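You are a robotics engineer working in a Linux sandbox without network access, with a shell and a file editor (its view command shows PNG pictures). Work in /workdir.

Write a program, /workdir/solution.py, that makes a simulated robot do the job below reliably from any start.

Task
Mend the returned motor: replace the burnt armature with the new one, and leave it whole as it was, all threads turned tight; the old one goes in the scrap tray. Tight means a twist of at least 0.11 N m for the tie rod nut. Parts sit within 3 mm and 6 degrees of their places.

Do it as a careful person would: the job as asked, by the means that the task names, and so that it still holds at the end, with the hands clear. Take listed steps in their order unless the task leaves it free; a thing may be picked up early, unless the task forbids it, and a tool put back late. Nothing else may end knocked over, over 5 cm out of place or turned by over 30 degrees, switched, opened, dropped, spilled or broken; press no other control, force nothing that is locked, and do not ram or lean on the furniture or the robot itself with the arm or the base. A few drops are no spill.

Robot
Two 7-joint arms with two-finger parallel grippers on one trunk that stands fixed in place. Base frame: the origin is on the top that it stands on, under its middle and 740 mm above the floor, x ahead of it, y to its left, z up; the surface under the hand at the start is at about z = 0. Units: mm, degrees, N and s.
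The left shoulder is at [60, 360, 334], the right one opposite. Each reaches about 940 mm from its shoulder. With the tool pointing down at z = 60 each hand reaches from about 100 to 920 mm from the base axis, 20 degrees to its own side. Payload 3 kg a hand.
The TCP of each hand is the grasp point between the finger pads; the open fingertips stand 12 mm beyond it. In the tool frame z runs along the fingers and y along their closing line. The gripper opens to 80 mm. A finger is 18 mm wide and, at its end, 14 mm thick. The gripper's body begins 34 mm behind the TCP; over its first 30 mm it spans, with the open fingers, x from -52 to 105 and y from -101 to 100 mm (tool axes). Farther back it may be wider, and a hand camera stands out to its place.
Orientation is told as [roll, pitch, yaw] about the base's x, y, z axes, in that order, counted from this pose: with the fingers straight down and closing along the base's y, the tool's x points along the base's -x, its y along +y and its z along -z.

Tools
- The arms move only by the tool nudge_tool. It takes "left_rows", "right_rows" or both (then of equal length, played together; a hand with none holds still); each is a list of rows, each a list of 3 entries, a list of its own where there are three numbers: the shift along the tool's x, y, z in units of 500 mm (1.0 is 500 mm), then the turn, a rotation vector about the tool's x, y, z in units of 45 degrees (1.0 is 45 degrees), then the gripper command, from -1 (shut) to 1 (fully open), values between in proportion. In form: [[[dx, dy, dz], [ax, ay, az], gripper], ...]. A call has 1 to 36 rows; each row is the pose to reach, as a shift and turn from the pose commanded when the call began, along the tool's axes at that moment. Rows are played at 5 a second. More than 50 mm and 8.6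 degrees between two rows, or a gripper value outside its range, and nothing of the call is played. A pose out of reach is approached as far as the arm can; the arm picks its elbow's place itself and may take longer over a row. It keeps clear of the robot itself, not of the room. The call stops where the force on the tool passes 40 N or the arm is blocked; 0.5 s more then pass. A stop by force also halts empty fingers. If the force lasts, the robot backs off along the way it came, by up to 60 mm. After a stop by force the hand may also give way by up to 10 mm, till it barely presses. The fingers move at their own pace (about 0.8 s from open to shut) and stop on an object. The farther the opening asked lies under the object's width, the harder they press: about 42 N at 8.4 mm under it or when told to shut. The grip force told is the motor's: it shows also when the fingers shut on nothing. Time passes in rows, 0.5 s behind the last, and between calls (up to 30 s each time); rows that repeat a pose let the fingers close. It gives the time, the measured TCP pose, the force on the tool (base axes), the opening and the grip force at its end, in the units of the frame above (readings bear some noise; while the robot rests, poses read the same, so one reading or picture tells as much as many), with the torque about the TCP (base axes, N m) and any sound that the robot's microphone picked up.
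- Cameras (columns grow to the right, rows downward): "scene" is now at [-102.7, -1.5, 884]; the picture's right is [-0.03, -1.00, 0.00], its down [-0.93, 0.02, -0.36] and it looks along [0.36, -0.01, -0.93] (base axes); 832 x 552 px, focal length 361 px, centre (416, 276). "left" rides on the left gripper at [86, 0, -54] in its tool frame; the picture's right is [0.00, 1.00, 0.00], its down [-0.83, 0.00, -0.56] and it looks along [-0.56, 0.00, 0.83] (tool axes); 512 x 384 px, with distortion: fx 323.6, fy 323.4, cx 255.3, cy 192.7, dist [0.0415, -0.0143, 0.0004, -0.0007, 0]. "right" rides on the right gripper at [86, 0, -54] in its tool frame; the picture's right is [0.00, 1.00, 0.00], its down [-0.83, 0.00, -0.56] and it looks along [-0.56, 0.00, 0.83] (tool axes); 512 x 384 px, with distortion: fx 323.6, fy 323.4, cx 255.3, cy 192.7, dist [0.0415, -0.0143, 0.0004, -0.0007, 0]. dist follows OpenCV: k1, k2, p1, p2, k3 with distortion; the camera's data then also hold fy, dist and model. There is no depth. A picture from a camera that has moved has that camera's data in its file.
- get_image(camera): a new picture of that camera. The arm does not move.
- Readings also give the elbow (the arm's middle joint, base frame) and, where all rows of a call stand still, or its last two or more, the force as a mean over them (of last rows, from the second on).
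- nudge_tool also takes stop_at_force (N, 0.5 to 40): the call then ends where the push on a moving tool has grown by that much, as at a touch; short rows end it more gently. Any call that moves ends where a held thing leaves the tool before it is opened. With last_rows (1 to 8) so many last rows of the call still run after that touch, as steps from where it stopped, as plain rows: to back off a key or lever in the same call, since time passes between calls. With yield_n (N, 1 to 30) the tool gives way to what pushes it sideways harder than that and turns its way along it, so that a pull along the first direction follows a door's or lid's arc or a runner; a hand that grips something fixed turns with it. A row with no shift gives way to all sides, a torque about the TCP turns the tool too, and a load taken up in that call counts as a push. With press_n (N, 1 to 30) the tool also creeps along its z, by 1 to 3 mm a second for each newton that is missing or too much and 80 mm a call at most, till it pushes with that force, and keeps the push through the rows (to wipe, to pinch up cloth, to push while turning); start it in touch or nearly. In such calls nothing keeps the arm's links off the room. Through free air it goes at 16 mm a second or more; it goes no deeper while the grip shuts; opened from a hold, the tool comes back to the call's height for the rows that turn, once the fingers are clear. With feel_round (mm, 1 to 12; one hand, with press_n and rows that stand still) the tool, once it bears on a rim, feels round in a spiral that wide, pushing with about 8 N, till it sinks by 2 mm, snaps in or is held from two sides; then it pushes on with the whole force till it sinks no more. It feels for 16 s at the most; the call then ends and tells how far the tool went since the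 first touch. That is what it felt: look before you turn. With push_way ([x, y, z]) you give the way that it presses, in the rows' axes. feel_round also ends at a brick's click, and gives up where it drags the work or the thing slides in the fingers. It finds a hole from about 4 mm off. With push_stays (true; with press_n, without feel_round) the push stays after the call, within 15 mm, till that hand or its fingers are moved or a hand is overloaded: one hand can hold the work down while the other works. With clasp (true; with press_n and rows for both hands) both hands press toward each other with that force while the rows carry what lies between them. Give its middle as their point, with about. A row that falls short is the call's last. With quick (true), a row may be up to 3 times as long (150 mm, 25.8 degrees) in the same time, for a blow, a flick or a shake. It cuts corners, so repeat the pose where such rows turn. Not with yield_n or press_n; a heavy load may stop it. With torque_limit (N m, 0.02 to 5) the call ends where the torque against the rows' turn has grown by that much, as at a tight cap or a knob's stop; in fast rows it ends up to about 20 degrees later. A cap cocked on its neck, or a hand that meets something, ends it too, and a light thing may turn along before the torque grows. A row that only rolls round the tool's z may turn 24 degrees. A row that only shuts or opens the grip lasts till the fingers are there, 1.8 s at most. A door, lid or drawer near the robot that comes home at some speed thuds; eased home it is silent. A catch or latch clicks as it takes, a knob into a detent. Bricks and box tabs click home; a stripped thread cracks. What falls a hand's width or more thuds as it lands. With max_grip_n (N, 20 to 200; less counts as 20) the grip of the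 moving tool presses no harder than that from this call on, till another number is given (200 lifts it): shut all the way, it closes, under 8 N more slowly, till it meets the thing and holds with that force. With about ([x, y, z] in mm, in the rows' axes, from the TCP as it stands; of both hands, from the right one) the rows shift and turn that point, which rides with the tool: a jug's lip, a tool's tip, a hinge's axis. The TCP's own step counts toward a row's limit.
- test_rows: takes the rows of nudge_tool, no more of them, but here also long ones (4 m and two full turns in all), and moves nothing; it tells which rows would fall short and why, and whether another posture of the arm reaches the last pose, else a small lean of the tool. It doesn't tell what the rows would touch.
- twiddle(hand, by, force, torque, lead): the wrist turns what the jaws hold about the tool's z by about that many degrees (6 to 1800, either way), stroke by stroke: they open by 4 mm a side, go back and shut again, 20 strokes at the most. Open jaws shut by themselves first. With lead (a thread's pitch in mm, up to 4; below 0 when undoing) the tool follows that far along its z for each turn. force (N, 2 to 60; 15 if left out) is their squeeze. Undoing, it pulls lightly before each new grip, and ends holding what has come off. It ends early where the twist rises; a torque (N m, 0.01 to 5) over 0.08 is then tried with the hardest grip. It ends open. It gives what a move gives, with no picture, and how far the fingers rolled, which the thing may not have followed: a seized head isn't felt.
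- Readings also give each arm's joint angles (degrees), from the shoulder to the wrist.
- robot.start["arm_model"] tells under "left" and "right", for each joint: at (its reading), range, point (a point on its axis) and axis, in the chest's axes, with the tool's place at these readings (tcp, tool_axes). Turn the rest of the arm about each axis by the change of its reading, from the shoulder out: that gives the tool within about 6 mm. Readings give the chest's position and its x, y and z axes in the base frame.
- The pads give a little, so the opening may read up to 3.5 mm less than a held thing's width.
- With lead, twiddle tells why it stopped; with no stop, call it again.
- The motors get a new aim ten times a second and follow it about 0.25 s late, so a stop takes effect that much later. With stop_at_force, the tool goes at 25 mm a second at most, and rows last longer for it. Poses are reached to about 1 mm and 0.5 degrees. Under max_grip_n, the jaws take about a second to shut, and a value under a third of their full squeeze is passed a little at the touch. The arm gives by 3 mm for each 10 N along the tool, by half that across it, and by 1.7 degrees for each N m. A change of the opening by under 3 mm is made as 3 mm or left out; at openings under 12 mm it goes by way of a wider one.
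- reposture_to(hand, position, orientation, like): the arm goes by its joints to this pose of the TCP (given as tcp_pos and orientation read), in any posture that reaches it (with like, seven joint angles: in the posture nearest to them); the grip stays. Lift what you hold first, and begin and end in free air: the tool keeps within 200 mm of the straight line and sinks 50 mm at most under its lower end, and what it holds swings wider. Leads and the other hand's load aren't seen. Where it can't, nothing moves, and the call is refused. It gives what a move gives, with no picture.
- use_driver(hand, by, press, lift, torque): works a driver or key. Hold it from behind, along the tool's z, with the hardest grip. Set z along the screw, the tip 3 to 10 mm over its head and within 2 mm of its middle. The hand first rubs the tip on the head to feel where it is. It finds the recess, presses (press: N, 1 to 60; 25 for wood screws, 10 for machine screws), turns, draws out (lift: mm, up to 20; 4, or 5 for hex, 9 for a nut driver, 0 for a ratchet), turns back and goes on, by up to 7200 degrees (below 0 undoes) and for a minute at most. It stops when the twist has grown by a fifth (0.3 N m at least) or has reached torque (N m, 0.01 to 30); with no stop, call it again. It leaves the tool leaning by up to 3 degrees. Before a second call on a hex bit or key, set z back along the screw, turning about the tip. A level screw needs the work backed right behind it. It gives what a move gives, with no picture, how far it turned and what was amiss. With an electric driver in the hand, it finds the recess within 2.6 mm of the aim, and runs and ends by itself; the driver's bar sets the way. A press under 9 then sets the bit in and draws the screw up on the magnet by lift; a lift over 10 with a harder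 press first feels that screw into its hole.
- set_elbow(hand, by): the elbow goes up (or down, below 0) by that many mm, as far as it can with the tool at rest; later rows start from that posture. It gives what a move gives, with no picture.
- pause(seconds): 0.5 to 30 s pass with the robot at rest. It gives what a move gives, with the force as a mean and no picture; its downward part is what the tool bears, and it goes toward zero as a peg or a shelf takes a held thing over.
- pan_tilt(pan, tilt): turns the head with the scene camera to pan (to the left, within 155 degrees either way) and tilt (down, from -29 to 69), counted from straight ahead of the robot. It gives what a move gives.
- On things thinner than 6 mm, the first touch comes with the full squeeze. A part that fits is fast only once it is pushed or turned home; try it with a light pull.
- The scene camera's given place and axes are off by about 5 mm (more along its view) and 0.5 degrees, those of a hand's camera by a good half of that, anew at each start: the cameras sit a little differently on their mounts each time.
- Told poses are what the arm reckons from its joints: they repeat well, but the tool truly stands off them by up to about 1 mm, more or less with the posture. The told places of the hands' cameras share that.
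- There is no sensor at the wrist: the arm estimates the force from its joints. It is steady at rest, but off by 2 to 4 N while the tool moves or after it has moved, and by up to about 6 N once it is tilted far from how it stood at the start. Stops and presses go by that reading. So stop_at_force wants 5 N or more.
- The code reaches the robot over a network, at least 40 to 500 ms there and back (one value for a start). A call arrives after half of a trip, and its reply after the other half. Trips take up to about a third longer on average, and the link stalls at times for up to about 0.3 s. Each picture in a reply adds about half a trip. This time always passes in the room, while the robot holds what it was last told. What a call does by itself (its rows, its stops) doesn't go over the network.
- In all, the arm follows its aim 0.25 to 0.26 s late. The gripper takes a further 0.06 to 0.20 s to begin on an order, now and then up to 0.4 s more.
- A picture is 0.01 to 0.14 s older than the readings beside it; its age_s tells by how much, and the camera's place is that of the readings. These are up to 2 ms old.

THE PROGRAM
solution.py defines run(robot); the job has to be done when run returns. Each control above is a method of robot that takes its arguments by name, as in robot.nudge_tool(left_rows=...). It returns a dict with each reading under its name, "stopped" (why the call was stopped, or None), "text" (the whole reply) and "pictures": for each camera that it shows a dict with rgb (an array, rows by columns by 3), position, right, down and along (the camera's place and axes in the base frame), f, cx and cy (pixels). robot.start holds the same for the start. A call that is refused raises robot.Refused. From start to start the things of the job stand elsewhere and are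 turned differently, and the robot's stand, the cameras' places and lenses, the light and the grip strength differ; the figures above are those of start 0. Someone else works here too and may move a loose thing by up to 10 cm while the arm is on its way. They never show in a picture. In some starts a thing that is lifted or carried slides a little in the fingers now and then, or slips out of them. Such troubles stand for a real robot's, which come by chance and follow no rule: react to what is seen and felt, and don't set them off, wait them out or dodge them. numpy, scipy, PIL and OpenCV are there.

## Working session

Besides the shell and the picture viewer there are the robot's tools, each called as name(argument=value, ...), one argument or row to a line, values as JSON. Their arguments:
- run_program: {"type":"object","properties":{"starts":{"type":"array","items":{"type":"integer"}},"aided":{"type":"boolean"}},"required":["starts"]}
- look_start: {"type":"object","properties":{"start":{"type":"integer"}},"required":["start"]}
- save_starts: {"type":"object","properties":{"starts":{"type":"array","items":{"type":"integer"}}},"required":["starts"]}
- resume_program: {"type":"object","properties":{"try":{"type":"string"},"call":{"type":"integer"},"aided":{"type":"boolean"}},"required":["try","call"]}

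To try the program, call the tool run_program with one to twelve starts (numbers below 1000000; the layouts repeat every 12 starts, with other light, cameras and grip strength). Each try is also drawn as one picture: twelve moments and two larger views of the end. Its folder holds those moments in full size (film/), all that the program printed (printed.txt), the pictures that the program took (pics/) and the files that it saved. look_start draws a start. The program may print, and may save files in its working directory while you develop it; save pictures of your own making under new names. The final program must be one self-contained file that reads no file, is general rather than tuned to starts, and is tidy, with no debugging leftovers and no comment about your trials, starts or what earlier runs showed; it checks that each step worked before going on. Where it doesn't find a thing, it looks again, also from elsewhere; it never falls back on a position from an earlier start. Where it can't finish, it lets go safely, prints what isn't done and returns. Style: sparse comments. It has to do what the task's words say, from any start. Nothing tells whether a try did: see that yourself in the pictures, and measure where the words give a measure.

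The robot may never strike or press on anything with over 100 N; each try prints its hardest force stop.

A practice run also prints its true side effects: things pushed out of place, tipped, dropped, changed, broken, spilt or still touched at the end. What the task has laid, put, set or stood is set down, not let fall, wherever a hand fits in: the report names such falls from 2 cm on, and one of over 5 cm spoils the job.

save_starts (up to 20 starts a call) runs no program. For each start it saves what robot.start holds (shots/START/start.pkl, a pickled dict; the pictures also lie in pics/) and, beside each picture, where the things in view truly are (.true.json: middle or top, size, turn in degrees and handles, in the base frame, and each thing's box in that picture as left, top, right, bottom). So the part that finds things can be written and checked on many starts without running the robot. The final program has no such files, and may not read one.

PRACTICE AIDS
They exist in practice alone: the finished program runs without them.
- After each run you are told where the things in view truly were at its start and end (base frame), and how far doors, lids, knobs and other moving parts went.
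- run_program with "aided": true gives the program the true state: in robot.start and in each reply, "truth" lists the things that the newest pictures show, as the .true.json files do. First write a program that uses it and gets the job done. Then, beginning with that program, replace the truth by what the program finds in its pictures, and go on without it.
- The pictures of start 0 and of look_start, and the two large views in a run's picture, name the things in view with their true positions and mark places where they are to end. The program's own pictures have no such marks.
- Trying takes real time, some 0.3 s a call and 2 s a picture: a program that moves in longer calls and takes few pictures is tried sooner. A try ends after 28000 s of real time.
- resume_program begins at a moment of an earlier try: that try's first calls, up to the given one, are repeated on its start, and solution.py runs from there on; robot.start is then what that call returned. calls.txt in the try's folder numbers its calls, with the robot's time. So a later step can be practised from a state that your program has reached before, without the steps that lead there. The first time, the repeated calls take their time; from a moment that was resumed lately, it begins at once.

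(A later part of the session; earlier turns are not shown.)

```bash
cd /workdir && cat src/2_arm.py && cat src/3_bench.py
```

```text
class Mishap(Exception):
    """A step went wrong; another go at it may succeed."""


class Refusal(Mishap):
    """The robot would not play a call."""


class Unseen(Mishap):
    """A thing was not found."""


# A hand camera's place on its tool, and the way through the middle of the clear part of its picture.
CAMERA, SIGHT = np.array([86.0, 0.0, -54.0]), np.array([-0.42, 0.0, 0.91])


def hand_points(opening):
    """Points on the fingers, body and camera of a hand, in the tool frame."""
    fingers = [[x, side * (opening / 2 + share * width), z]
               for z, width in ((12, 14), (0, 14), (-12, 24), (-24, 38)) for x in (-9, 9)
               for side in (-1, 1) for share in (0, 0.5, 1)]
    body = [[x, y, z] for x in np.linspace(-50, 50, 6) for y in np.linspace(-101, 101, 11) for z in (-35, -100)
            if z == -35 or abs(x) == 50 or abs(y) == 101]
    camera = [[x, y, z] for x in (78, 105) for y in (-25, 0, 25) for z in (-40, -80)]
    return np.array(fingers + body + camera, float)


class Arm:
    """Moves one hand to poses in the base frame, keeping track of the pose last commanded."""

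    def __init__(self, rig, name, side):
        self.rig, self.name, self.side = rig, name, side
        self.base = np.array([60.0, 360.0 * side, 0.0])
        self.rest, self.gate = np.array([10.0, 920.0 * side, 400.0]), np.array([400.0, 460.0 * side, 380.0])
        self.hub = np.array([270.0, -60.0, 330.0]) if side > 0 else self.gate
        self.grip = 1.0
        self.load, self.grasp, self.foot, self.skew, self.hang, self.held_gap = None, None, None, 0.0, 0.0, 0.0
        self.camera_shift = np.zeros(3)
        self.resync()

    def reading(self, key):
        return np.array(self.rig.readings[f'{self.name}_{key}'], float)

    @property
    def place(self):
        return self.reading('tcp_pos')

    @property
    def axes(self):
        return Rotation.from_euler('xyz', self.reading('orientation'), degrees=True).as_matrix() @ DOWN_AXES

    @property
    def yaw(self):
        return direction(np.cross(self.axes[:, 1], UP))

    @property
    def gap(self):
        return float(self.reading('finger_gap'))

    @property
    def wrist(self):
        """The last joint's angle off the middle of its range."""
        return self.side * (self.reading('joint angles')[6] + 45)

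    def twist(self, place, yaw):
        """About what the wrist reads at this place and yaw, for a hand that points down."""
        out = np.asarray(place) - self.base
        return wrap(yaw - np.degrees(np.arctan2(out[..., 1], out[..., 0])) + 45 * self.side)

    def ease(self, places, yaw, axes):
        """How far a pose keeps from the limits of the arm's comfortable range."""
        wrist = places - 210 * axes[:, 2] - self.base
        reach = np.hypot(wrist[..., 0], wrist[..., 1])
        stretch = np.hypot(reach, wrist[..., 2] - 334)
        return np.minimum.reduce([reach - 290, 785 - stretch, 135 - abs(self.twist(places, yaw))])

    def can_follow(self, poses):
        reply = self.rig.call('test_rows', **self.rows(poses[::-(len(poses) // 36 + 1)][::-1]))
        return f'{self.name} hand would fall short' not in reply

    def resync(self, mm=0.4, degrees=0.2):
        self.aim, self.aim_axes = self.place, self.axes
        self.doubt = np.diag([mm ** 2] * 3 + [np.radians(degrees) ** 2] * 3)

    def track(self, place, axes, free):
        """Filters the commanded pose, which is never told, from the readings after free moves."""
        carry = np.eye(6)
        carry[:3, 3:] = np.cross(place - self.aim, np.eye(3))
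        self.doubt = carry @ self.doubt @ carry.T + np.diag([1e-3] * 3 + [1e-8] * 3)
        far = np.linalg.norm(place - self.aim) > 8 or np.trace(axes.T @ self.aim_axes) < 2.99
        self.aim, self.aim_axes = place, axes
        if free and far:
            miss = np.r_[self.place - place, Rotation.from_matrix(self.axes @ axes.T).as_rotvec()]
            if np.linalg.norm(miss[:3]) > 5 or np.linalg.norm(miss[3:]) > 0.04:
                self.resync()
                raise Mishap(f'the {self.name} hand fell short of its aim')
            gain = self.doubt @ np.linalg.inv(self.doubt + np.diag([0.3] * 3 + [np.radians(0.3) ** 2] * 3))
            change = gain @ miss
            self.doubt -= gain @ self.doubt
            self.aim, self.aim_axes = place + change[:3], Rotation.from_rotvec(change[3:]).as_matrix() @ axes

    def path(self, place, axes, step, start=None, arc=False, turning=(0, 1)):
        """Poses along a line, or an arc round the arm's base; the hand turns the way that its wrist allows."""
        origin, origin_axes = start or (self.aim, self.aim_axes)
        first, last = (Rotation.from_matrix(a @ DOWN_AXES).as_euler('ZXY', degrees=True) for a in (origin_axes, axes))
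        change = wrap(last - first)
        swing = wrap(direction(place - self.base) - direction(origin - self.base))
        if abs(change[0]) > 10:
            twist = self.wrist + wrap(self.twist(origin, first[0]) - self.wrist)
            change[0] = self.twist(place, last[0]) - twist + swing
        swing *= arc
        way = turn(-swing) @ (place - self.base) + self.base - origin
        length = np.hypot(np.linalg.norm(way), np.radians(swing) * max(apart(p, self.base) for p in (origin, place)))
        count = int(max(length / step, abs(change).sum() / 8 / np.ptp(turning))) + 1
        limit = [max(430, origin[0], place[0]), np.inf, np.inf]
        return [(np.minimum(self.base + turn(share * swing) @ (origin + share * way - self.base), limit),
                 frame(*(first + ramp(share, *turning) * change)[[0, 2, 1]]))
                for share in np.arange(1, count + 1) / count]

    def rows(self, poses):
        back, rows, spin = self.aim_axes.T, [], np.zeros(3)
        for place, axes in poses:
            last, spin = spin, Rotation.from_matrix(back @ axes).as_rotvec(degrees=True)
            if np.linalg.norm(spin - last) > 180:
                spin *= 1 - 360 / np.linalg.norm(spin)
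            rows.append([(back @ (place - self.aim) / 500).tolist(), (spin / 45).tolist(), self.grip])
        return {f'{self.name}_rows': rows}

    def heed(self, stopped, asked_for=False):
        if stopped and (not asked_for or 'left the tool' in stopped):
            raise Mishap(f'the {self.name} hand was stopped: {stopped}')
        return stopped

    def play(self, poses, free=True, **options):
        """Tells whether a touch that was asked for ended the move."""
        for i in range(0, len(poses), 36):
            batch = poses[i:i + 36]
            reply = self.rig.call('nudge_tool', **self.rows(batch), **options)
            if self.heed(reply['stopped'], bool(options)):
                return True
            if 'out of reach' in reply['text']:
                self.resync()
            self.track(*batch[-1], free)
        return False

    def move(self, place, axes=None, step=35.0, free=True):
        self.play(self.path(np.array(place, float), self.aim_axes if axes is None else axes, step), free)

    def rise(self, z, step=20.0):
        if z > self.aim[2]:
            self.move(level(self.aim, z), step=step)

    def roll(self, angle, pitch=0.0, step=22.0, **options):
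        """Turns the hand clockwise about its own axis, advancing as on a thread of this pitch."""
        angles = np.linspace(0, angle, int(abs(angle) / step) + 2)[1:]
        return self.play([(self.aim + self.aim_axes[:, 2] * pitch * a / 360, self.aim_axes @ turn(a)) for a in angles],
                         False, **options)

    def swing(self, angle):
        """Turns the arm as a whole about its base."""
        self.play([(self.base + turn(a) @ (self.aim - self.base), turn(a) @ self.aim_axes)
                   for a in np.linspace(0, angle, 25)[1:]])

    def wandered(self):
        """The arm picks its elbow's place itself, and drifts into twisted postures."""
        return abs(self.reading('joint angles')[[2, 4]]).max() > 40

    def reposture(self, place, yaw=None):
        """Goes by the joints to a pose in free air, ending with the elbow above the line to the hand."""
        yaw = -self.twist(place, 0) if yaw is None else yaw
        like = [-self.side * direction(place - self.base), 0, 0, 120, 0, 60, self.side * self.twist(place, yaw) - 45]
        shares = [1.0]
        for _ in range(8):
            angles, share = self.reading('joint angles'), shares.pop()
            try:
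                reply = self.rig.call('reposture_to', hand=self.name, position=place.tolist(),
                                      orientation=[0, 0, float(wrap(yaw))], like=(angles + share * (like - angles)).tolist())
            except Refusal:
                shares += [share, share / 2]
                continue
            self.resync()
            self.heed(reply['stopped'])
            if not shares:
                return
        if apart(self.aim, place) > 10:
            raise Mishap(f'the {self.name} arm finds no way to its station')

    def feel(self, place, force=7.0, step=2.0):
        """Creeps toward a place and tells whether something stopped the hand."""
        return self.play(self.path(np.array(place, float), self.aim_axes, step), False, stop_at_force=force)

    def settle(self, place, axes, point):
        """Brings a point of the tool to a place, coming down anew until the joints' stiction is made up for."""
        aim = place - axes @ point
        for _ in range(6):
            self.play(self.path(aim + 6 * UP, axes, 10) + self.path(aim, axes, 2, (aim + 6 * UP, axes)), False)
            miss = place - self.place - self.axes @ point
            if np.hypot(*miss[:2]) < 0.25:
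                break
            aim = aim + 0.8 * miss

    def jaws(self, opening):
        self.grip = float(np.clip(opening / 40 - 1, -1, 1))
        for _ in range(2):
            if not self.rig.call('nudge_tool', **self.rows([(self.aim, self.aim_axes)]))['stopped']:
                return
        raise Mishap(f'the {self.name} fingers met something')

    def close_on(self, width, slack=2.5):
        self.jaws(0)
        if not width - 1 - slack < self.gap < width + slack:
            raise Mishap(f'the {self.name} hand closed to {self.gap:.0f} mm on a thing of {width:.0f} mm')

    def hold(self, name, fit, grasp=None):
        """Notes where the foot of the gripped thing lies in the tool frame; the jaws have centred it."""
        self.load, self.grasp, self.skew, self.held_gap = name, grasp, self.yaw - fit.yaw, self.gap
        self.foot = self.axes.T @ (fit.place - self.place) * [1, 0, 1]
        self.hang = self.place[2] - fit.place[2]

    def release(self, opening):
        self.load, self.hang = None, 0.0
        self.jaws(opening)

    def twiddle(self, **arguments):
        reply = self.rig.call('twiddle', hand=self.name, **arguments)
        self.grip = -1.0 if self.reading('finger_force') > 5 else min(self.gap / 40 - 1, 1.0)
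        return reply['stopped'] or '', abs(reply.get('fingers rolled', 0))

    def look(self):
        picture = self.rig.call('get_image', camera=self.name)['pictures'][self.name]
        return View(picture, self.axes @ self.camera_shift, CLEAR_ROWS)


class Rig:
    def __init__(self, robot):
        self.robot, self.readings = robot, dict(robot.start)
        self.left, self.right = Arm(self, 'left', 1), Arm(self, 'right', -1)
        self.missing = {}  # what has gone astray, and where it was last

    def call(self, control, **arguments):
        try:
            reply = getattr(self.robot, control)(**arguments)
        except self.robot.Refused as refusal:
            raise Refusal(f'{control} was refused: {refusal}') from None
        self.readings.update(reply)
        if reply.get('stopped') or control == 'twiddle':
            self.left.resync()
            self.right.resync()
        for arm in (self.left, self.right):
            if arm.load and arm.gap < 0.6 * arm.held_gap:
                name, arm.load, arm.hang = arm.load, None, 0.0
                self.missing[name] = level(arm.place, 0)
                arm.resync()
                raise Mishap(f'the {name} slipped out of the {arm.name} hand')
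        return reply


def box_distance(*beyond):
    """Signed distance to a box, from how far a point lies beyond each pair of its faces."""
    return np.sqrt(sum(np.maximum(b, 0) ** 2 for b in beyond)) + np.minimum(np.maximum.reduce(beyond), 0)


class Grasp(namedtuple('Grasp', 'site width opening yaw pitch roll cost', defaults=[0.0] * 4)):
    """A way to hold a thing; the TCP's site and the hand's yaw are counted in the thing's own frame."""

    def pose(self, place, yaw):
        return place + turn(yaw) @ self.site, frame(yaw + self.yaw, self.pitch, self.roll)


def armature_grasps():
    """Ways to pick a lying armature out of a tight place; the skew ones straighten it as the jaws shut."""
    grasps = []
    sites = ((0, 30, 20, 0.6, 0), (31, 12.5, 20, 0.7, 4), (-36, 5, 30, 0.95, 8), (47, 5, 30, 0.75, 11))
    for site, width, most_skew, widening, cost in sites:
        for skew in range(-most_skew, most_skew + 1, 10):
            opening = width + 14 + widening * abs(skew)
            for yaw in (skew, skew + 180):
                for pitch, roll in ((0, 0), (0, -12), (0, 12), (-15, 0), (15, 0)):
                    height = 17.5 + abs(roll) / 75 * (opening / 2 + 14) + abs(pitch) / 10
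                    grasps.append(Grasp(np.array([site, 0, height]), width, opening, yaw, pitch, roll,
                                        cost + abs(skew) / 8 + abs(roll) / 3 + abs(pitch) / 6))
    return grasps


def round_grasps(part):
    """Ways to take a part that stands on the bench, with the fingers straight down or leaning away from things."""
    return [Grasp((part.hang + abs(pitch) / 12) * UP, part.width, part.width + 16, yaw, pitch, 0, abs(pitch) / 3)
            for yaw in range(0, 360, part.shape.period or 30) for pitch in (0, -18, 18, 35)]


def tipping_grasp(part, yaw, pitch):
    """Taken at one pitch and put down at another, a small part is tipped over."""
    return Grasp(7 * UP - frame(yaw, pitch) @ [-4.5, 0, 8] + (pitch < 0) * 2 * UP, part.width, part.width + 16, yaw, pitch)


class Bench:
    """Where the things stand, and how much room they leave."""

    # Each thing's bulk, as boxes of length, width and height.
    BULK = {'motor': [(146, 98, 6), (98, 70, 36), (76, 46, 130)], 'stand': [(104, 40, 36), (148, 22, 7)],
            'tray': [(172, 122, 30)], 'left bin': [(170, 160, 70)], 'right bin': [(170, 160, 70)],
            **dict.fromkeys(['armature', 'old armature'], [(112, 8, 19), (72, 14, 22), (36, 30, 30)]),
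            'shield': [(74, 45, 27)], 'ring': [(74, 44, 12)], 'bearing': [(19, 19, 7)], 'spacer': [(12, 12, 8)],
            'first nut': [(15, 15, 14)], 'second nut': [(15, 15, 14)]}
    UNKNOWN = [(40, 40, 40)]

    def __init__(self):
        self.things = {}

    def room(self, points, without=()):
        """The least distance from the points (last axis but one) to anything on the bench."""
        x, y, z = np.moveaxis(np.float32(points), -1, 0)
        from_bases = np.hypot(x - 60, abs(y) - 360)
        gaps = np.minimum.reduce([np.hypot(x, y) - 55, from_bases - 85, 600 - x,
                                  box_distance(from_bases - 120, 240 - z, z - 430)])
        for name, fit in self.things.items():
            if name in without:
                continue
            c, s, _ = map(float, along(fit.yaw))
            dx, dy = x - float(fit.place[0]), y - float(fit.place[1])
            u, v = c * dx + s * dy, abs(c * dy - s * dx)
            if name == 'leaflet':
                gaps = np.minimum(gaps, box_distance(np.maximum(0.57 * z - 0.82 * u, z - 270), -u, v - 215) - 5)
            else:
                for length, width, height in self.BULK.get(name, self.UNKNOWN):
                    gaps = np.minimum(gaps, box_distance(abs(u) - length / 2, v - width / 2, z - height))
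        return gaps.min(-1)

    def vacant(self, places, name):
        """Whether a thing may lie at these places; an armature shows up even in the tray."""
        without = [name, 'tray'] if 'armature' in name else [name]
        return self.room(places[..., None, :] * [1, 1, 0] + 8 * UP, without) > 0

    def hand_room(self, places, axes, opening, without=()):
        return self.room(np.asarray(places)[..., None, :] + hand_points(opening) @ axes.T, without)

    def merit(self, arm, grasp, places, yaw, without=()):
        """Rates a grasp of a thing that lies at these places; below 0 it is too tight or too awkward."""
        tool, axes = grasp.pose(places, yaw)
        ease = arm.ease(tool, yaw + grasp.yaw, axes)
        room = self.hand_room(tool, axes, grasp.opening, without)
        return np.minimum(room, 20) + np.minimum(ease, 15) / 3 - 5 - grasp.cost

    def reaches(self, arm, place, axes):
        poses = self.route(arm, place + 45 * UP, axes)
        return poses is not None and arm.can_follow(poses + [(place, axes)])

    def best_grasp(self, arm, grasps, name):
        fit = self.things[name]
        merits = np.array([self.merit(arm, grasp, fit.place, fit.yaw, [name]) for grasp in grasps])
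        for i in np.argsort(-merits, kind='stable')[:8]:
            if merits[i] > -15 and self.reaches(arm, *grasps[i].pose(fit.place, fit.yaw)):
                return grasps[i]
        raise Mishap(f'the hand has no room to take the {name}')

    def free_spots(self, name, uses, keep_clear=None):
        """Places and turns for a thing, the best first, at which each (arm, grasp) of uses can handle it."""
        grid = np.array([[x, y, 0] for x in range(100, 500, 12) for y in range(-330, 470, 12)], float)
        grid = grid[self.room(grid[:, None] + UP, [name]) > 12]
        length, width, height = np.max(self.BULK[name], 0)
        outline = np.array([[x * length / 2, y * width / 2, 1] for x in np.linspace(-1, 1, 7) for y in (-1, 0, 1)])
        spin = self.room(grid[:, None] + post(115, 190, 190)[:48:2]) - 5
        spin = np.minimum(spin, (np.hypot(grid[:, 0] - 60, grid[:, 1] + 360) - 230) / 3)
        near = np.hypot(*(grid - self.things['motor'].place)[:, :2].T) / 80
        if keep_clear is not None:
            low = keep_clear[keep_clear[:, 2] < height + 10]
            spin = np.minimum(spin, np.linalg.norm((grid[:, None] - low)[..., :2], axis=-1).min(1) - length / 2 - 10)
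        yaws, scores = range(0, 360, 30), []
        for yaw in yaws:
            around = self.room(grid[:, None] + outline @ turn(yaw).T, [name]) - 15
            merits = [self.merit(arm, grasp, grid, yaw, [name]) for arm, grasp in uses]
            scores.append(np.minimum.reduce(merits + [around, spin]) - near)
        return [Fit(scores[k][i], grid[i], yaws[k])
                for k, i in zip(*np.unravel_index(np.argsort(-np.array(scores), None)[:2000], np.shape(scores)))]

    def spin_height(self, place, least):
        """The lowest height at which a hand can turn all the way round over a place, if there is one."""
        for z in least + np.arange(0, 150, 15):
            if min(self.hand_room(level(place, z), frame(yaw), 60) for yaw in range(0, 360, 30)) > 15:
                return z
        return None

    def look_at(self, arm, place, distance, avoid=None):
        """A picture of a place, from as steeply above as the arm allows and if need be from another side."""
        poses = []
        for yaw in range(0, 360, 20):
            for pitch in (25, 10, -5):
                axes = frame(yaw, pitch)
                tool = place - axes @ (CAMERA + distance * SIGHT)
                merit = min(arm.ease(tool, yaw, axes), 50) + 2 * min(self.hand_room(tool, axes, arm.gap), 30)
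                if avoid is None or abs(wrap(yaw - avoid)) > 70:
                    poses.append((merit + pitch / 2 - abs(wrap(yaw - arm.yaw)) / 20, tool, axes))
        self.enter(arm)
        for _, tool, axes in sorted(poses, key=lambda pose: -pose[0])[:12:2]:
            if self.cross(arm, tool, axes):
                break
        return arm.look()

    def route(self, arm, place, axes):
        """A way up, across and down, as low as is clear for the hand and what hangs from it; None if none is."""
        points = np.vstack([hand_points(arm.gap), post(38, arm.hang, arm.hang)[:48:4] if arm.hang else np.zeros(3)])
        routes = []
        lowest = min(max(place[2], arm.aim[2]), max(min(place[2], arm.aim[2]), 150))
        for z in np.arange(lowest, max(lowest, 400) + 1, 25):
            start, end = level(arm.aim, max(z, arm.aim[2])), level(place, max(z, place[2]))
            for turning in ((0, 1), (0.5, 1), (0, 0.5), (0.35, 0.65)):
                poses = arm.path(end, axes, 35, (start, arm.aim_axes), True, turning)
                room = self.room(np.array([p + points @ a.T for p, a in poses])).min()
                if start[2] > arm.aim[2] + 1:
                    poses = arm.path(start, arm.aim_axes, 25) + poses
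                if z > place[2] + 1:
                    poses += arm.path(place, axes, 25, poses[-1])
                routes.append((min(room, 25) - z / 100, poses))
        routes.sort(key=lambda route: -route[0])
        return next((poses for merit, poses in routes[:10] if merit > -8 and arm.can_follow(poses)), None)

    def cross(self, arm, place, axes):
        poses = self.route(arm, place, axes)
        if poses:
            arm.play(poses)
        return bool(poses)

    def enter(self, arm):
        """Readies an arm for work on the bench."""
        if apart(arm.aim, arm.rest) < 50:
            arm.reposture(arm.gate)
            if arm.hub is not arm.gate:
                arm.reposture(arm.hub)
        elif arm.wandered():
            self.straighten(arm)

    def straighten(self, arm):
        if not self.cross(arm, arm.hub, frame(-arm.twist(arm.hub, 0))):
            arm.rise(330)
        arm.reposture(arm.hub)

    def try_travel(self, arm, place, axes):
        if apart(arm.aim, place) > 70:
            self.enter(arm)
        if self.cross(arm, place, axes):
            return True
        self.straighten(arm)
        return self.cross(arm, place, axes)

    def travel(self, arm, place, axes):
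        if not self.try_travel(arm, place, axes):
            raise Mishap(f'the {arm.name} hand finds no way to its aim')

    def retire(self, arm):
        if apart(arm.aim, arm.rest) > 50:
            self.travel(arm, arm.gate, frame(-arm.twist(arm.gate, 0)))
            arm.reposture(arm.rest)
```

```bash
cd /workdir && sed -n 1,330p src/4_job.py
```

```text
# hang: from the TCP down to the foot of the held part; feeler: the opening at which the fingertips bear on its top.
# entry, on, seat: heights of its foot in the motor where it meets its guide, is surely on it, and is home.
Part = namedtuple('Part', 'shape width height hang feeler entry on seat')
PARTS = {'armature': Part(ARMATURE, 5, 100.7, 97.7, 0, 50, 21, 14),
         'ring': Part(RING, 44, 12, 14, 30, 122, 88, 76),
         'spacer': Part(SPACER, 12, 8, 14.5, 8, 115, 104, 94),
         'bearing': Part(BEARING, 19, 7, 13.5, 8, 115, 113.5, 102),
         'shield': Part(SHIELD, 45, 27, 22, 24, 115, 95, 88),
         **dict.fromkeys(['first nut', 'second nut'], Part(NUT, 14.5, 14, 15, 0, 122, 120.6, 115))}
SHAPES = {'old armature': BURNT, 'tray': TRAY, **{name: part.shape for name, part in PARTS.items()}}
NUTS = {'first nut': -ROD, 'second nut': ROD}
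PITCH, THREAD, STROKE = 0.7, 4.5, 262.0
TIGHT = 0.18
FINGERTIP = 12.1

# Heights on an armature that stands in the motor.
TIP, CORE, SHAFT_TOP = 14.0, 59.0, 114.7

# The right hand holds an armature upright with the middle of its core at HANDOVER.
HANDOVER = np.array([320.0, 100.0, 350.0])
UPRIGHT = frame(-90, 115)
WAY_IN = [np.array([400.0, -80.0, 380.0]), HANDOVER - 30 * UPRIGHT[:, 2] - [0, 60, 0], HANDOVER - 30 * UPRIGHT[:, 2]]
SIDE = Grasp(CORE_RADIUS * UP - 2 * frame(180, 25)[:, 2], 30, 46, 180, 25)

# Where a part is tried when it doesn't go on, in the tool frame; it can slide in the fingers only along x.
HOPS = [np.zeros(3)] + [0.9 * along(angle) for angle in (0, 180, 60, 240, 120, 300)]
HOPS += [sign * offset * along(0) for offset in (2, 3.5, 5, 6.5, 8) for sign in (1, -1)]


def at_handover(height):
    """The place at the handover of what stands at this height in the motor."""
    return HANDOVER + (height - CORE) * UP


def usual_grasp(name):
    part = PARTS[name]
    return Grasp(part.hang * UP, part.width, part.width + 16)


class Job:
    def __init__(self, robot):
        self.rig, self.bench = Rig(robot), Bench()
        self.left, self.right, self.things = self.rig.left, self.rig.right, self.bench.things
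        self.loose = {'armature'}
        self.fallen, self.looked_for = set(), set()
        self.seats = {}

    # Sharing the bench

    def is_sideways(self):
        return self.right.aim_axes[2, 2] > -0.7

    def is_at_handover(self, arm):
        return apart(arm.aim, HANDOVER) < 12 and arm.aim[2] > HANDOVER[2] - 10

    def swing_right(self, angle):
        arm = self.right
        angle -= direction(arm.aim - arm.base) - direction(arm.gate - arm.base)
        if abs(angle) > 3:
            arm.swing(angle)

    def withdraw(self):
        """Takes the right hand back from the handover to its gate."""
        arm = self.right
        if self.is_sideways() and arm.aim[1] > arm.gate[1] + 5:
            for place in WAY_IN[::-1] + [arm.gate]:
                if place[1] < arm.aim[1] - 1:
                    arm.move(place, UPRIGHT, 8 if place is WAY_IN[-1] else 15)

    def present(self):
        """Brings the right hand in sideways to the handover, under the left one."""
        left, right = self.left, self.right
        if self.is_at_handover(right):
            return
        self.withdraw()
        if not self.is_sideways():
            if apart(right.aim, right.rest) > 50:
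                self.bench.travel(right, right.gate, frame(-90))
            right.reposture(right.gate, -90)
            right.move(right.gate, UPRIGHT)
        if not left.load:
            self.bench.travel(left, at_handover(180), frame(180 if right.load == 'armature' else -90))
        self.swing_right(0)
        for place in WAY_IN:
            right.move(place, UPRIGHT, 10 if place is WAY_IN[-1] else 15)
        if right.feel(HANDOVER - 2 * UPRIGHT[:, 2]):
            raise Mishap('the right hand met something at the handover')

    def engage(self, arm):
        """Gets the other hand out of this one's way."""
        left, right = self.left, self.right
        if self.is_sideways():
            if right.load and self.is_at_handover(left):
                left.rise(at_handover(180)[2], 8)
            self.withdraw()
            if right.load and arm is left:
                self.swing_right(-70)
                return arm
            if arm is right:
                self.bench.retire(left)
            self.swing_right(0)
            right.move(right.gate, frame(-90))
        self.bench.retire(right if arm is left else left)
        return arm

    def hand_for(self, place):
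        return self.engage(self.left if apart(place, self.left.base) < 750 or self.right.load else self.right)

    # Looking

    def overview(self, pan):
        self.rig.call('pan_tilt', pan=pan, tilt=62)
        return View(self.rig.call('get_image', camera='scene')['pictures']['scene'])

    def survey(self):
        self.things.clear()
        for arm in (self.right, self.left):
            arm.move([min(arm.aim[0], 470), arm.aim[1], max(arm.aim[2], 320)], step=25)
            self.bench.retire(arm)
        middle, needed = np.array([250.0, 0.0, 0.0]), {'motor', 'tray', 'armature', 'leaflet'}
        for pan in (0, 20, -20):
            scene = self.overview(pan)
            leaflet = scene.match(LEAFLET, middle + [120, -100, 0], np.arange(-30, 31, 3.0), 280, 4, 8)
            sights = {'motor': scene.search(MOTOR, middle, 300), 'tray': scene.search(TRAY, middle, 420),
                      'armature': scene.search(ARMATURE, middle, 420),
                      'leaflet': scene.refine(LEAFLET, leaflet.place, leaflet.yaw, 20),
                      'left bin': scene.match(BIN, middle + [290, 480, 0], [0.0], 220, 4, 8),
                      'right bin': scene.match(BIN, middle - [-290, 580, 0], [0.0], 220, 4, 8)}
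            self.things.update({name: fit for name, fit in sights.items()
                                if fit.score > 0.27 and name not in self.things})
            if needed <= set(self.things):
                break
        if 'motor' not in self.things:
            raise Mishap('the motor is not in sight')

        rough = self.things['motor']
        self.bench.travel(self.left, level(rough.place, 300), frame(-90))
        view = self.left.look()
        stand = view.search(STAND, rough.place, 300)
        motor = self.calibrate(view.search(MOTOR, rough.place, 40))
        for name, fit in self.things.items():
            self.things[name] = fit._replace(place=fit.place + motor.place - rough.place)
        self.things['motor'] = motor._replace(yaw=wrap(motor.yaw + 90, 180) - 90)
        if stand.score > 0.5:
            self.things['stand'] = stand
        for name in sorted({'tray', 'armature'} - set(self.things)):
            self.find(name, self.sightings(self.left, name, middle))

    def views(self, arm, place, top):
        """Two pictures with the hand half a turn apart, so that errors of the camera's mount cancel.

        Where the hand has no room to turn, there is only one.
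        """
        z, middle, count = self.bench.spin_height(place, top + 56), -arm.twist(place, 0), 0
        if z is not None:
            pitch = max(0.0, 27 - np.degrees(np.arctan2(86, z + 54 - top)))
            for twist in (90, -90) if arm.wrist > 0 else (-90, 90):
                if self.bench.try_travel(arm, level(place, z), frame(middle + twist, pitch)):
                    count += 1
                    yield arm.look()
        if not count:
            yield self.bench.look_at(arm, level(place, top), 170)

    def calibrate(self, motor):
        """Finds how the left camera truly sits on its hand, from the motor's known size and height."""
        arm = self.left
        arm.camera_shift = np.zeros(3)
        views = [(view.picture, arm.axes) for view in self.views(arm, motor.place, 129)]
        lifts = np.arange(-10.5, 11, 1.5)
        scores = sum(np.array([view.refine(MOTOR, motor.place + lift * UP, motor.yaw, 14).score for lift in lifts])
                     for view in (View(picture, rows=CLEAR_ROWS) for picture, _ in views))
        arm.camera_shift[2] = np.interp(summit(scores), np.arange(len(lifts)), lifts)
        for _ in range(2):
            fits = [View(picture, axes @ arm.camera_shift, CLEAR_ROWS).locate(MOTOR, motor, 14) for picture, axes in views]
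            motor = mean_fit(fits, MOTOR)
            arm.camera_shift += views[0][1].T @ (motor.place - fits[0].place)
        if motor.score < 0.4 or len(views) < 2:
            raise Mishap('the motor is not where it seemed to be')
        return motor

    def measure(self, arm, shape, guess, reach=8.0, perched=False):
        """The exact place of a thing near a guess, if it is there; a perched thing's height is measured too."""
        views, fits = [], []
        for view in self.views(arm, guess.place, guess.place[2] + height_of(shape)):
            views.append(view)
            fits.append(view.locate(shape, fits[0] if fits else guess, 30 if perched and fits else reach))
            if fits[-1].score < SEEN:
                return None
        if perched and len(fits) == 2:
            raised = triangulate(views, fits, shape)
            if raised[0].place[2] > 3.5:
                fits = raised
        return mean_fit(fits, shape) if apart(fits[0].place, fits[-1].place) < reach else None

    def sightings(self, arm, name, last, everywhere=True):
        """Looks for a loose thing from two sides of its last place, then all over the bench."""
        others = [np.array([x, y, 0.0]) for x in (170, 370) for y in (-350, -120, 120, 350)] * everywhere
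        for count, place in enumerate([level(last, 0)] * 2 + sorted(others, key=lambda other: apart(other, last))):
            view = self.bench.look_at(self.engage(arm), place, 330, arm.yaw if count == 1 else None)
            fit = view.search(SHAPES[name], place, 160, lambda places: self.bench.vacant(places, name))
            if fit.score > SEEN:
                yield fit

    def find(self, name, guesses=None):
        """Measures where a loose thing lies and tells which hand is over it."""
        if guesses is None:
            guesses = chain([self.things[name]], self.sightings(self.left, name, self.things[name].place))
        for guess in guesses:
            arm = self.hand_for(guess.place)
            fit = self.measure(arm, SHAPES[name], guess, 14, name in self.fallen and arm is self.left)
            if fit:
                self.things[name] = fit
                return arm
        raise Unseen(f'the {name} is not in sight')

    def confirm(self, arm, name):
        fit = self.things[name]
        check = arm.look().refine(SHAPES[name], fit.place, fit.yaw, 12)
        if check.score < SEEN or apart(check.place, fit.place) > 8:
            raise Mishap(f'the {name} has moved')

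    def posture(self, arm, name):
        """How a small part lies under the hand that has just measured it."""
        if name not in self.fallen or SHAPES[name] not in (NUT, SPACER):
            return 'upright'
        view, fit = arm.look(), self.things[name]
        discords = {'upright': view.discord(SHAPES[name], fit), 'lying': 1.1}
        if name in NUTS:
            discords['upturned'] = view.discord(UPTURNED_NUT, fit)
        return min(discords, key=discords.get)

    # Handling things on the bench

    def take(self, arm, name, grasp, slack=2.5):
        place, axes = grasp.pose(*self.things[name][1:])
        arm.jaws(grasp.opening)
        self.bench.travel(arm, place + 45 * UP, axes)
        self.confirm(arm, name)
        if arm.feel(place) and arm.place[2] > place[2] + 3:
            self.fallen.add(name)
            raise Mishap(f'the hand met something beside the {name}')
        arm.close_on(grasp.width, slack)
        arm.hold(name, self.things.pop(name), grasp)
        self.loose.remove(name)
        arm.rise(place[2] + 40, 8)

    def set_down(self, arm, spot, grasp):
        name, (place, axes) = arm.load, grasp.pose(spot.place, spot.yaw)
        self.bench.travel(arm, place + 35 * UP, axes)
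        arm.feel(place - 2 * UP)
        if arm.place[2] > place[2] + 5 + grasp.width / 4:
            self.things[f'obstacle {len(self.things)}'] = spot
            raise Mishap(f'something lies in the way of the {name}')
        self.things[name] = spot
        self.loose.add(name)
        arm.release(arm.gap + 16)
        arm.rise(place[2] + 45, 10)

    def spot_for(self, name, uses):
        """A free place at which each (arm, grasp) of uses can handle the thing; the first puts it there."""
        arm, grasp = uses[0]
        self.bench.enter(arm)
        keep_clear = None
        if name != 'armature' and 'armature' in self.things:
            place, axes = SIDE.pose(*self.things['armature'][1:])
            keep_clear = place + hand_points(SIDE.opening) @ axes.T
        tried = []
        for spot in self.bench.free_spots(name, uses, keep_clear):
            if all(apart(spot.place, other.place) + abs(wrap(spot.yaw - other.yaw)) / 4 > 40 for other in tried):
                if self.bench.reaches(arm, *grasp.pose(spot.place, spot.yaw)):
                    return spot
                tried.append(spot)
        raise Mishap(f'there is no room for the {name}')

    def park(self, arm, next_use=None):
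        """Sets the held thing down where it can be taken again."""
        name, grasp = arm.load, arm.grasp
        if name == 'armature':
            grasp, next_use = grasp._replace(yaw=180 * round(grasp.yaw / 180)), (self.right, SIDE)
        uses = [(self.engage(arm), grasp._replace(cost=0)), next_use or (self.left, usual_grasp(name))]
        self.set_down(arm, self.spot_for(name, uses), grasp)

    def tip_over(self, arm, name, yaws):
        part = PARTS[name]
        grasp = self.bench.best_grasp(arm, [tipping_grasp(part, yaw, 45) for yaw in yaws], name)
        self.take(arm, name, grasp, 6)
        arm.grasp = tipping_grasp(part, 0, -25)
        self.park(arm, (arm, tipping_grasp(part, 0, 45)))

    def fetch(self, name):
        """Takes a part off the bench with the left hand, after standing it up or moving it if need be."""
        before = None
        for _ in range(9):
            arm = self.find(name)
            posture = self.posture(arm, name)
            if posture != 'upright':
                known = {('upturned', 'lying'): [0], ('lying', 'lying'): [90, 270]}
                self.tip_over(arm, name, known.get((before, posture), range(0, 360, 30)))
            else:
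                grasp = self.bench.best_grasp(arm, round_grasps(PARTS[name]), name)
                handy = arm is self.left and grasp.pitch == 0 and self.things[name].place[2] == 0
                self.take(arm, name, grasp)
                if handy:
                    return
                self.park(arm)
            before = posture
        raise Mishap(f'the {name} does not stay upright')

    def spare_is_ready(self):
        spare = self.things['armature']
        return spare.place[2] == 0 and self.bench.merit(self.right, SIDE, spare.place, spare.yaw, ['armature']) >= 6

    def ready_spare(self):
        """Sees to it that the right hand can take the new armature by its core."""
        arm = self.find('armature')
        if not self.spare_is_ready():
            self.take(arm, 'armature', self.bench.best_grasp(arm, armature_grasps(), 'armature'))
            self.park(arm)
            self.find('armature')

    def plan_bench(self):
        if not self.spare_is_ready():
            self.ready_spare()
        for name in ('ring', 'shield'):
            self.things[name] = self.spot_for(name, [(self.engage(self.left), usual_grasp(name))])

    # Work at the motor
```

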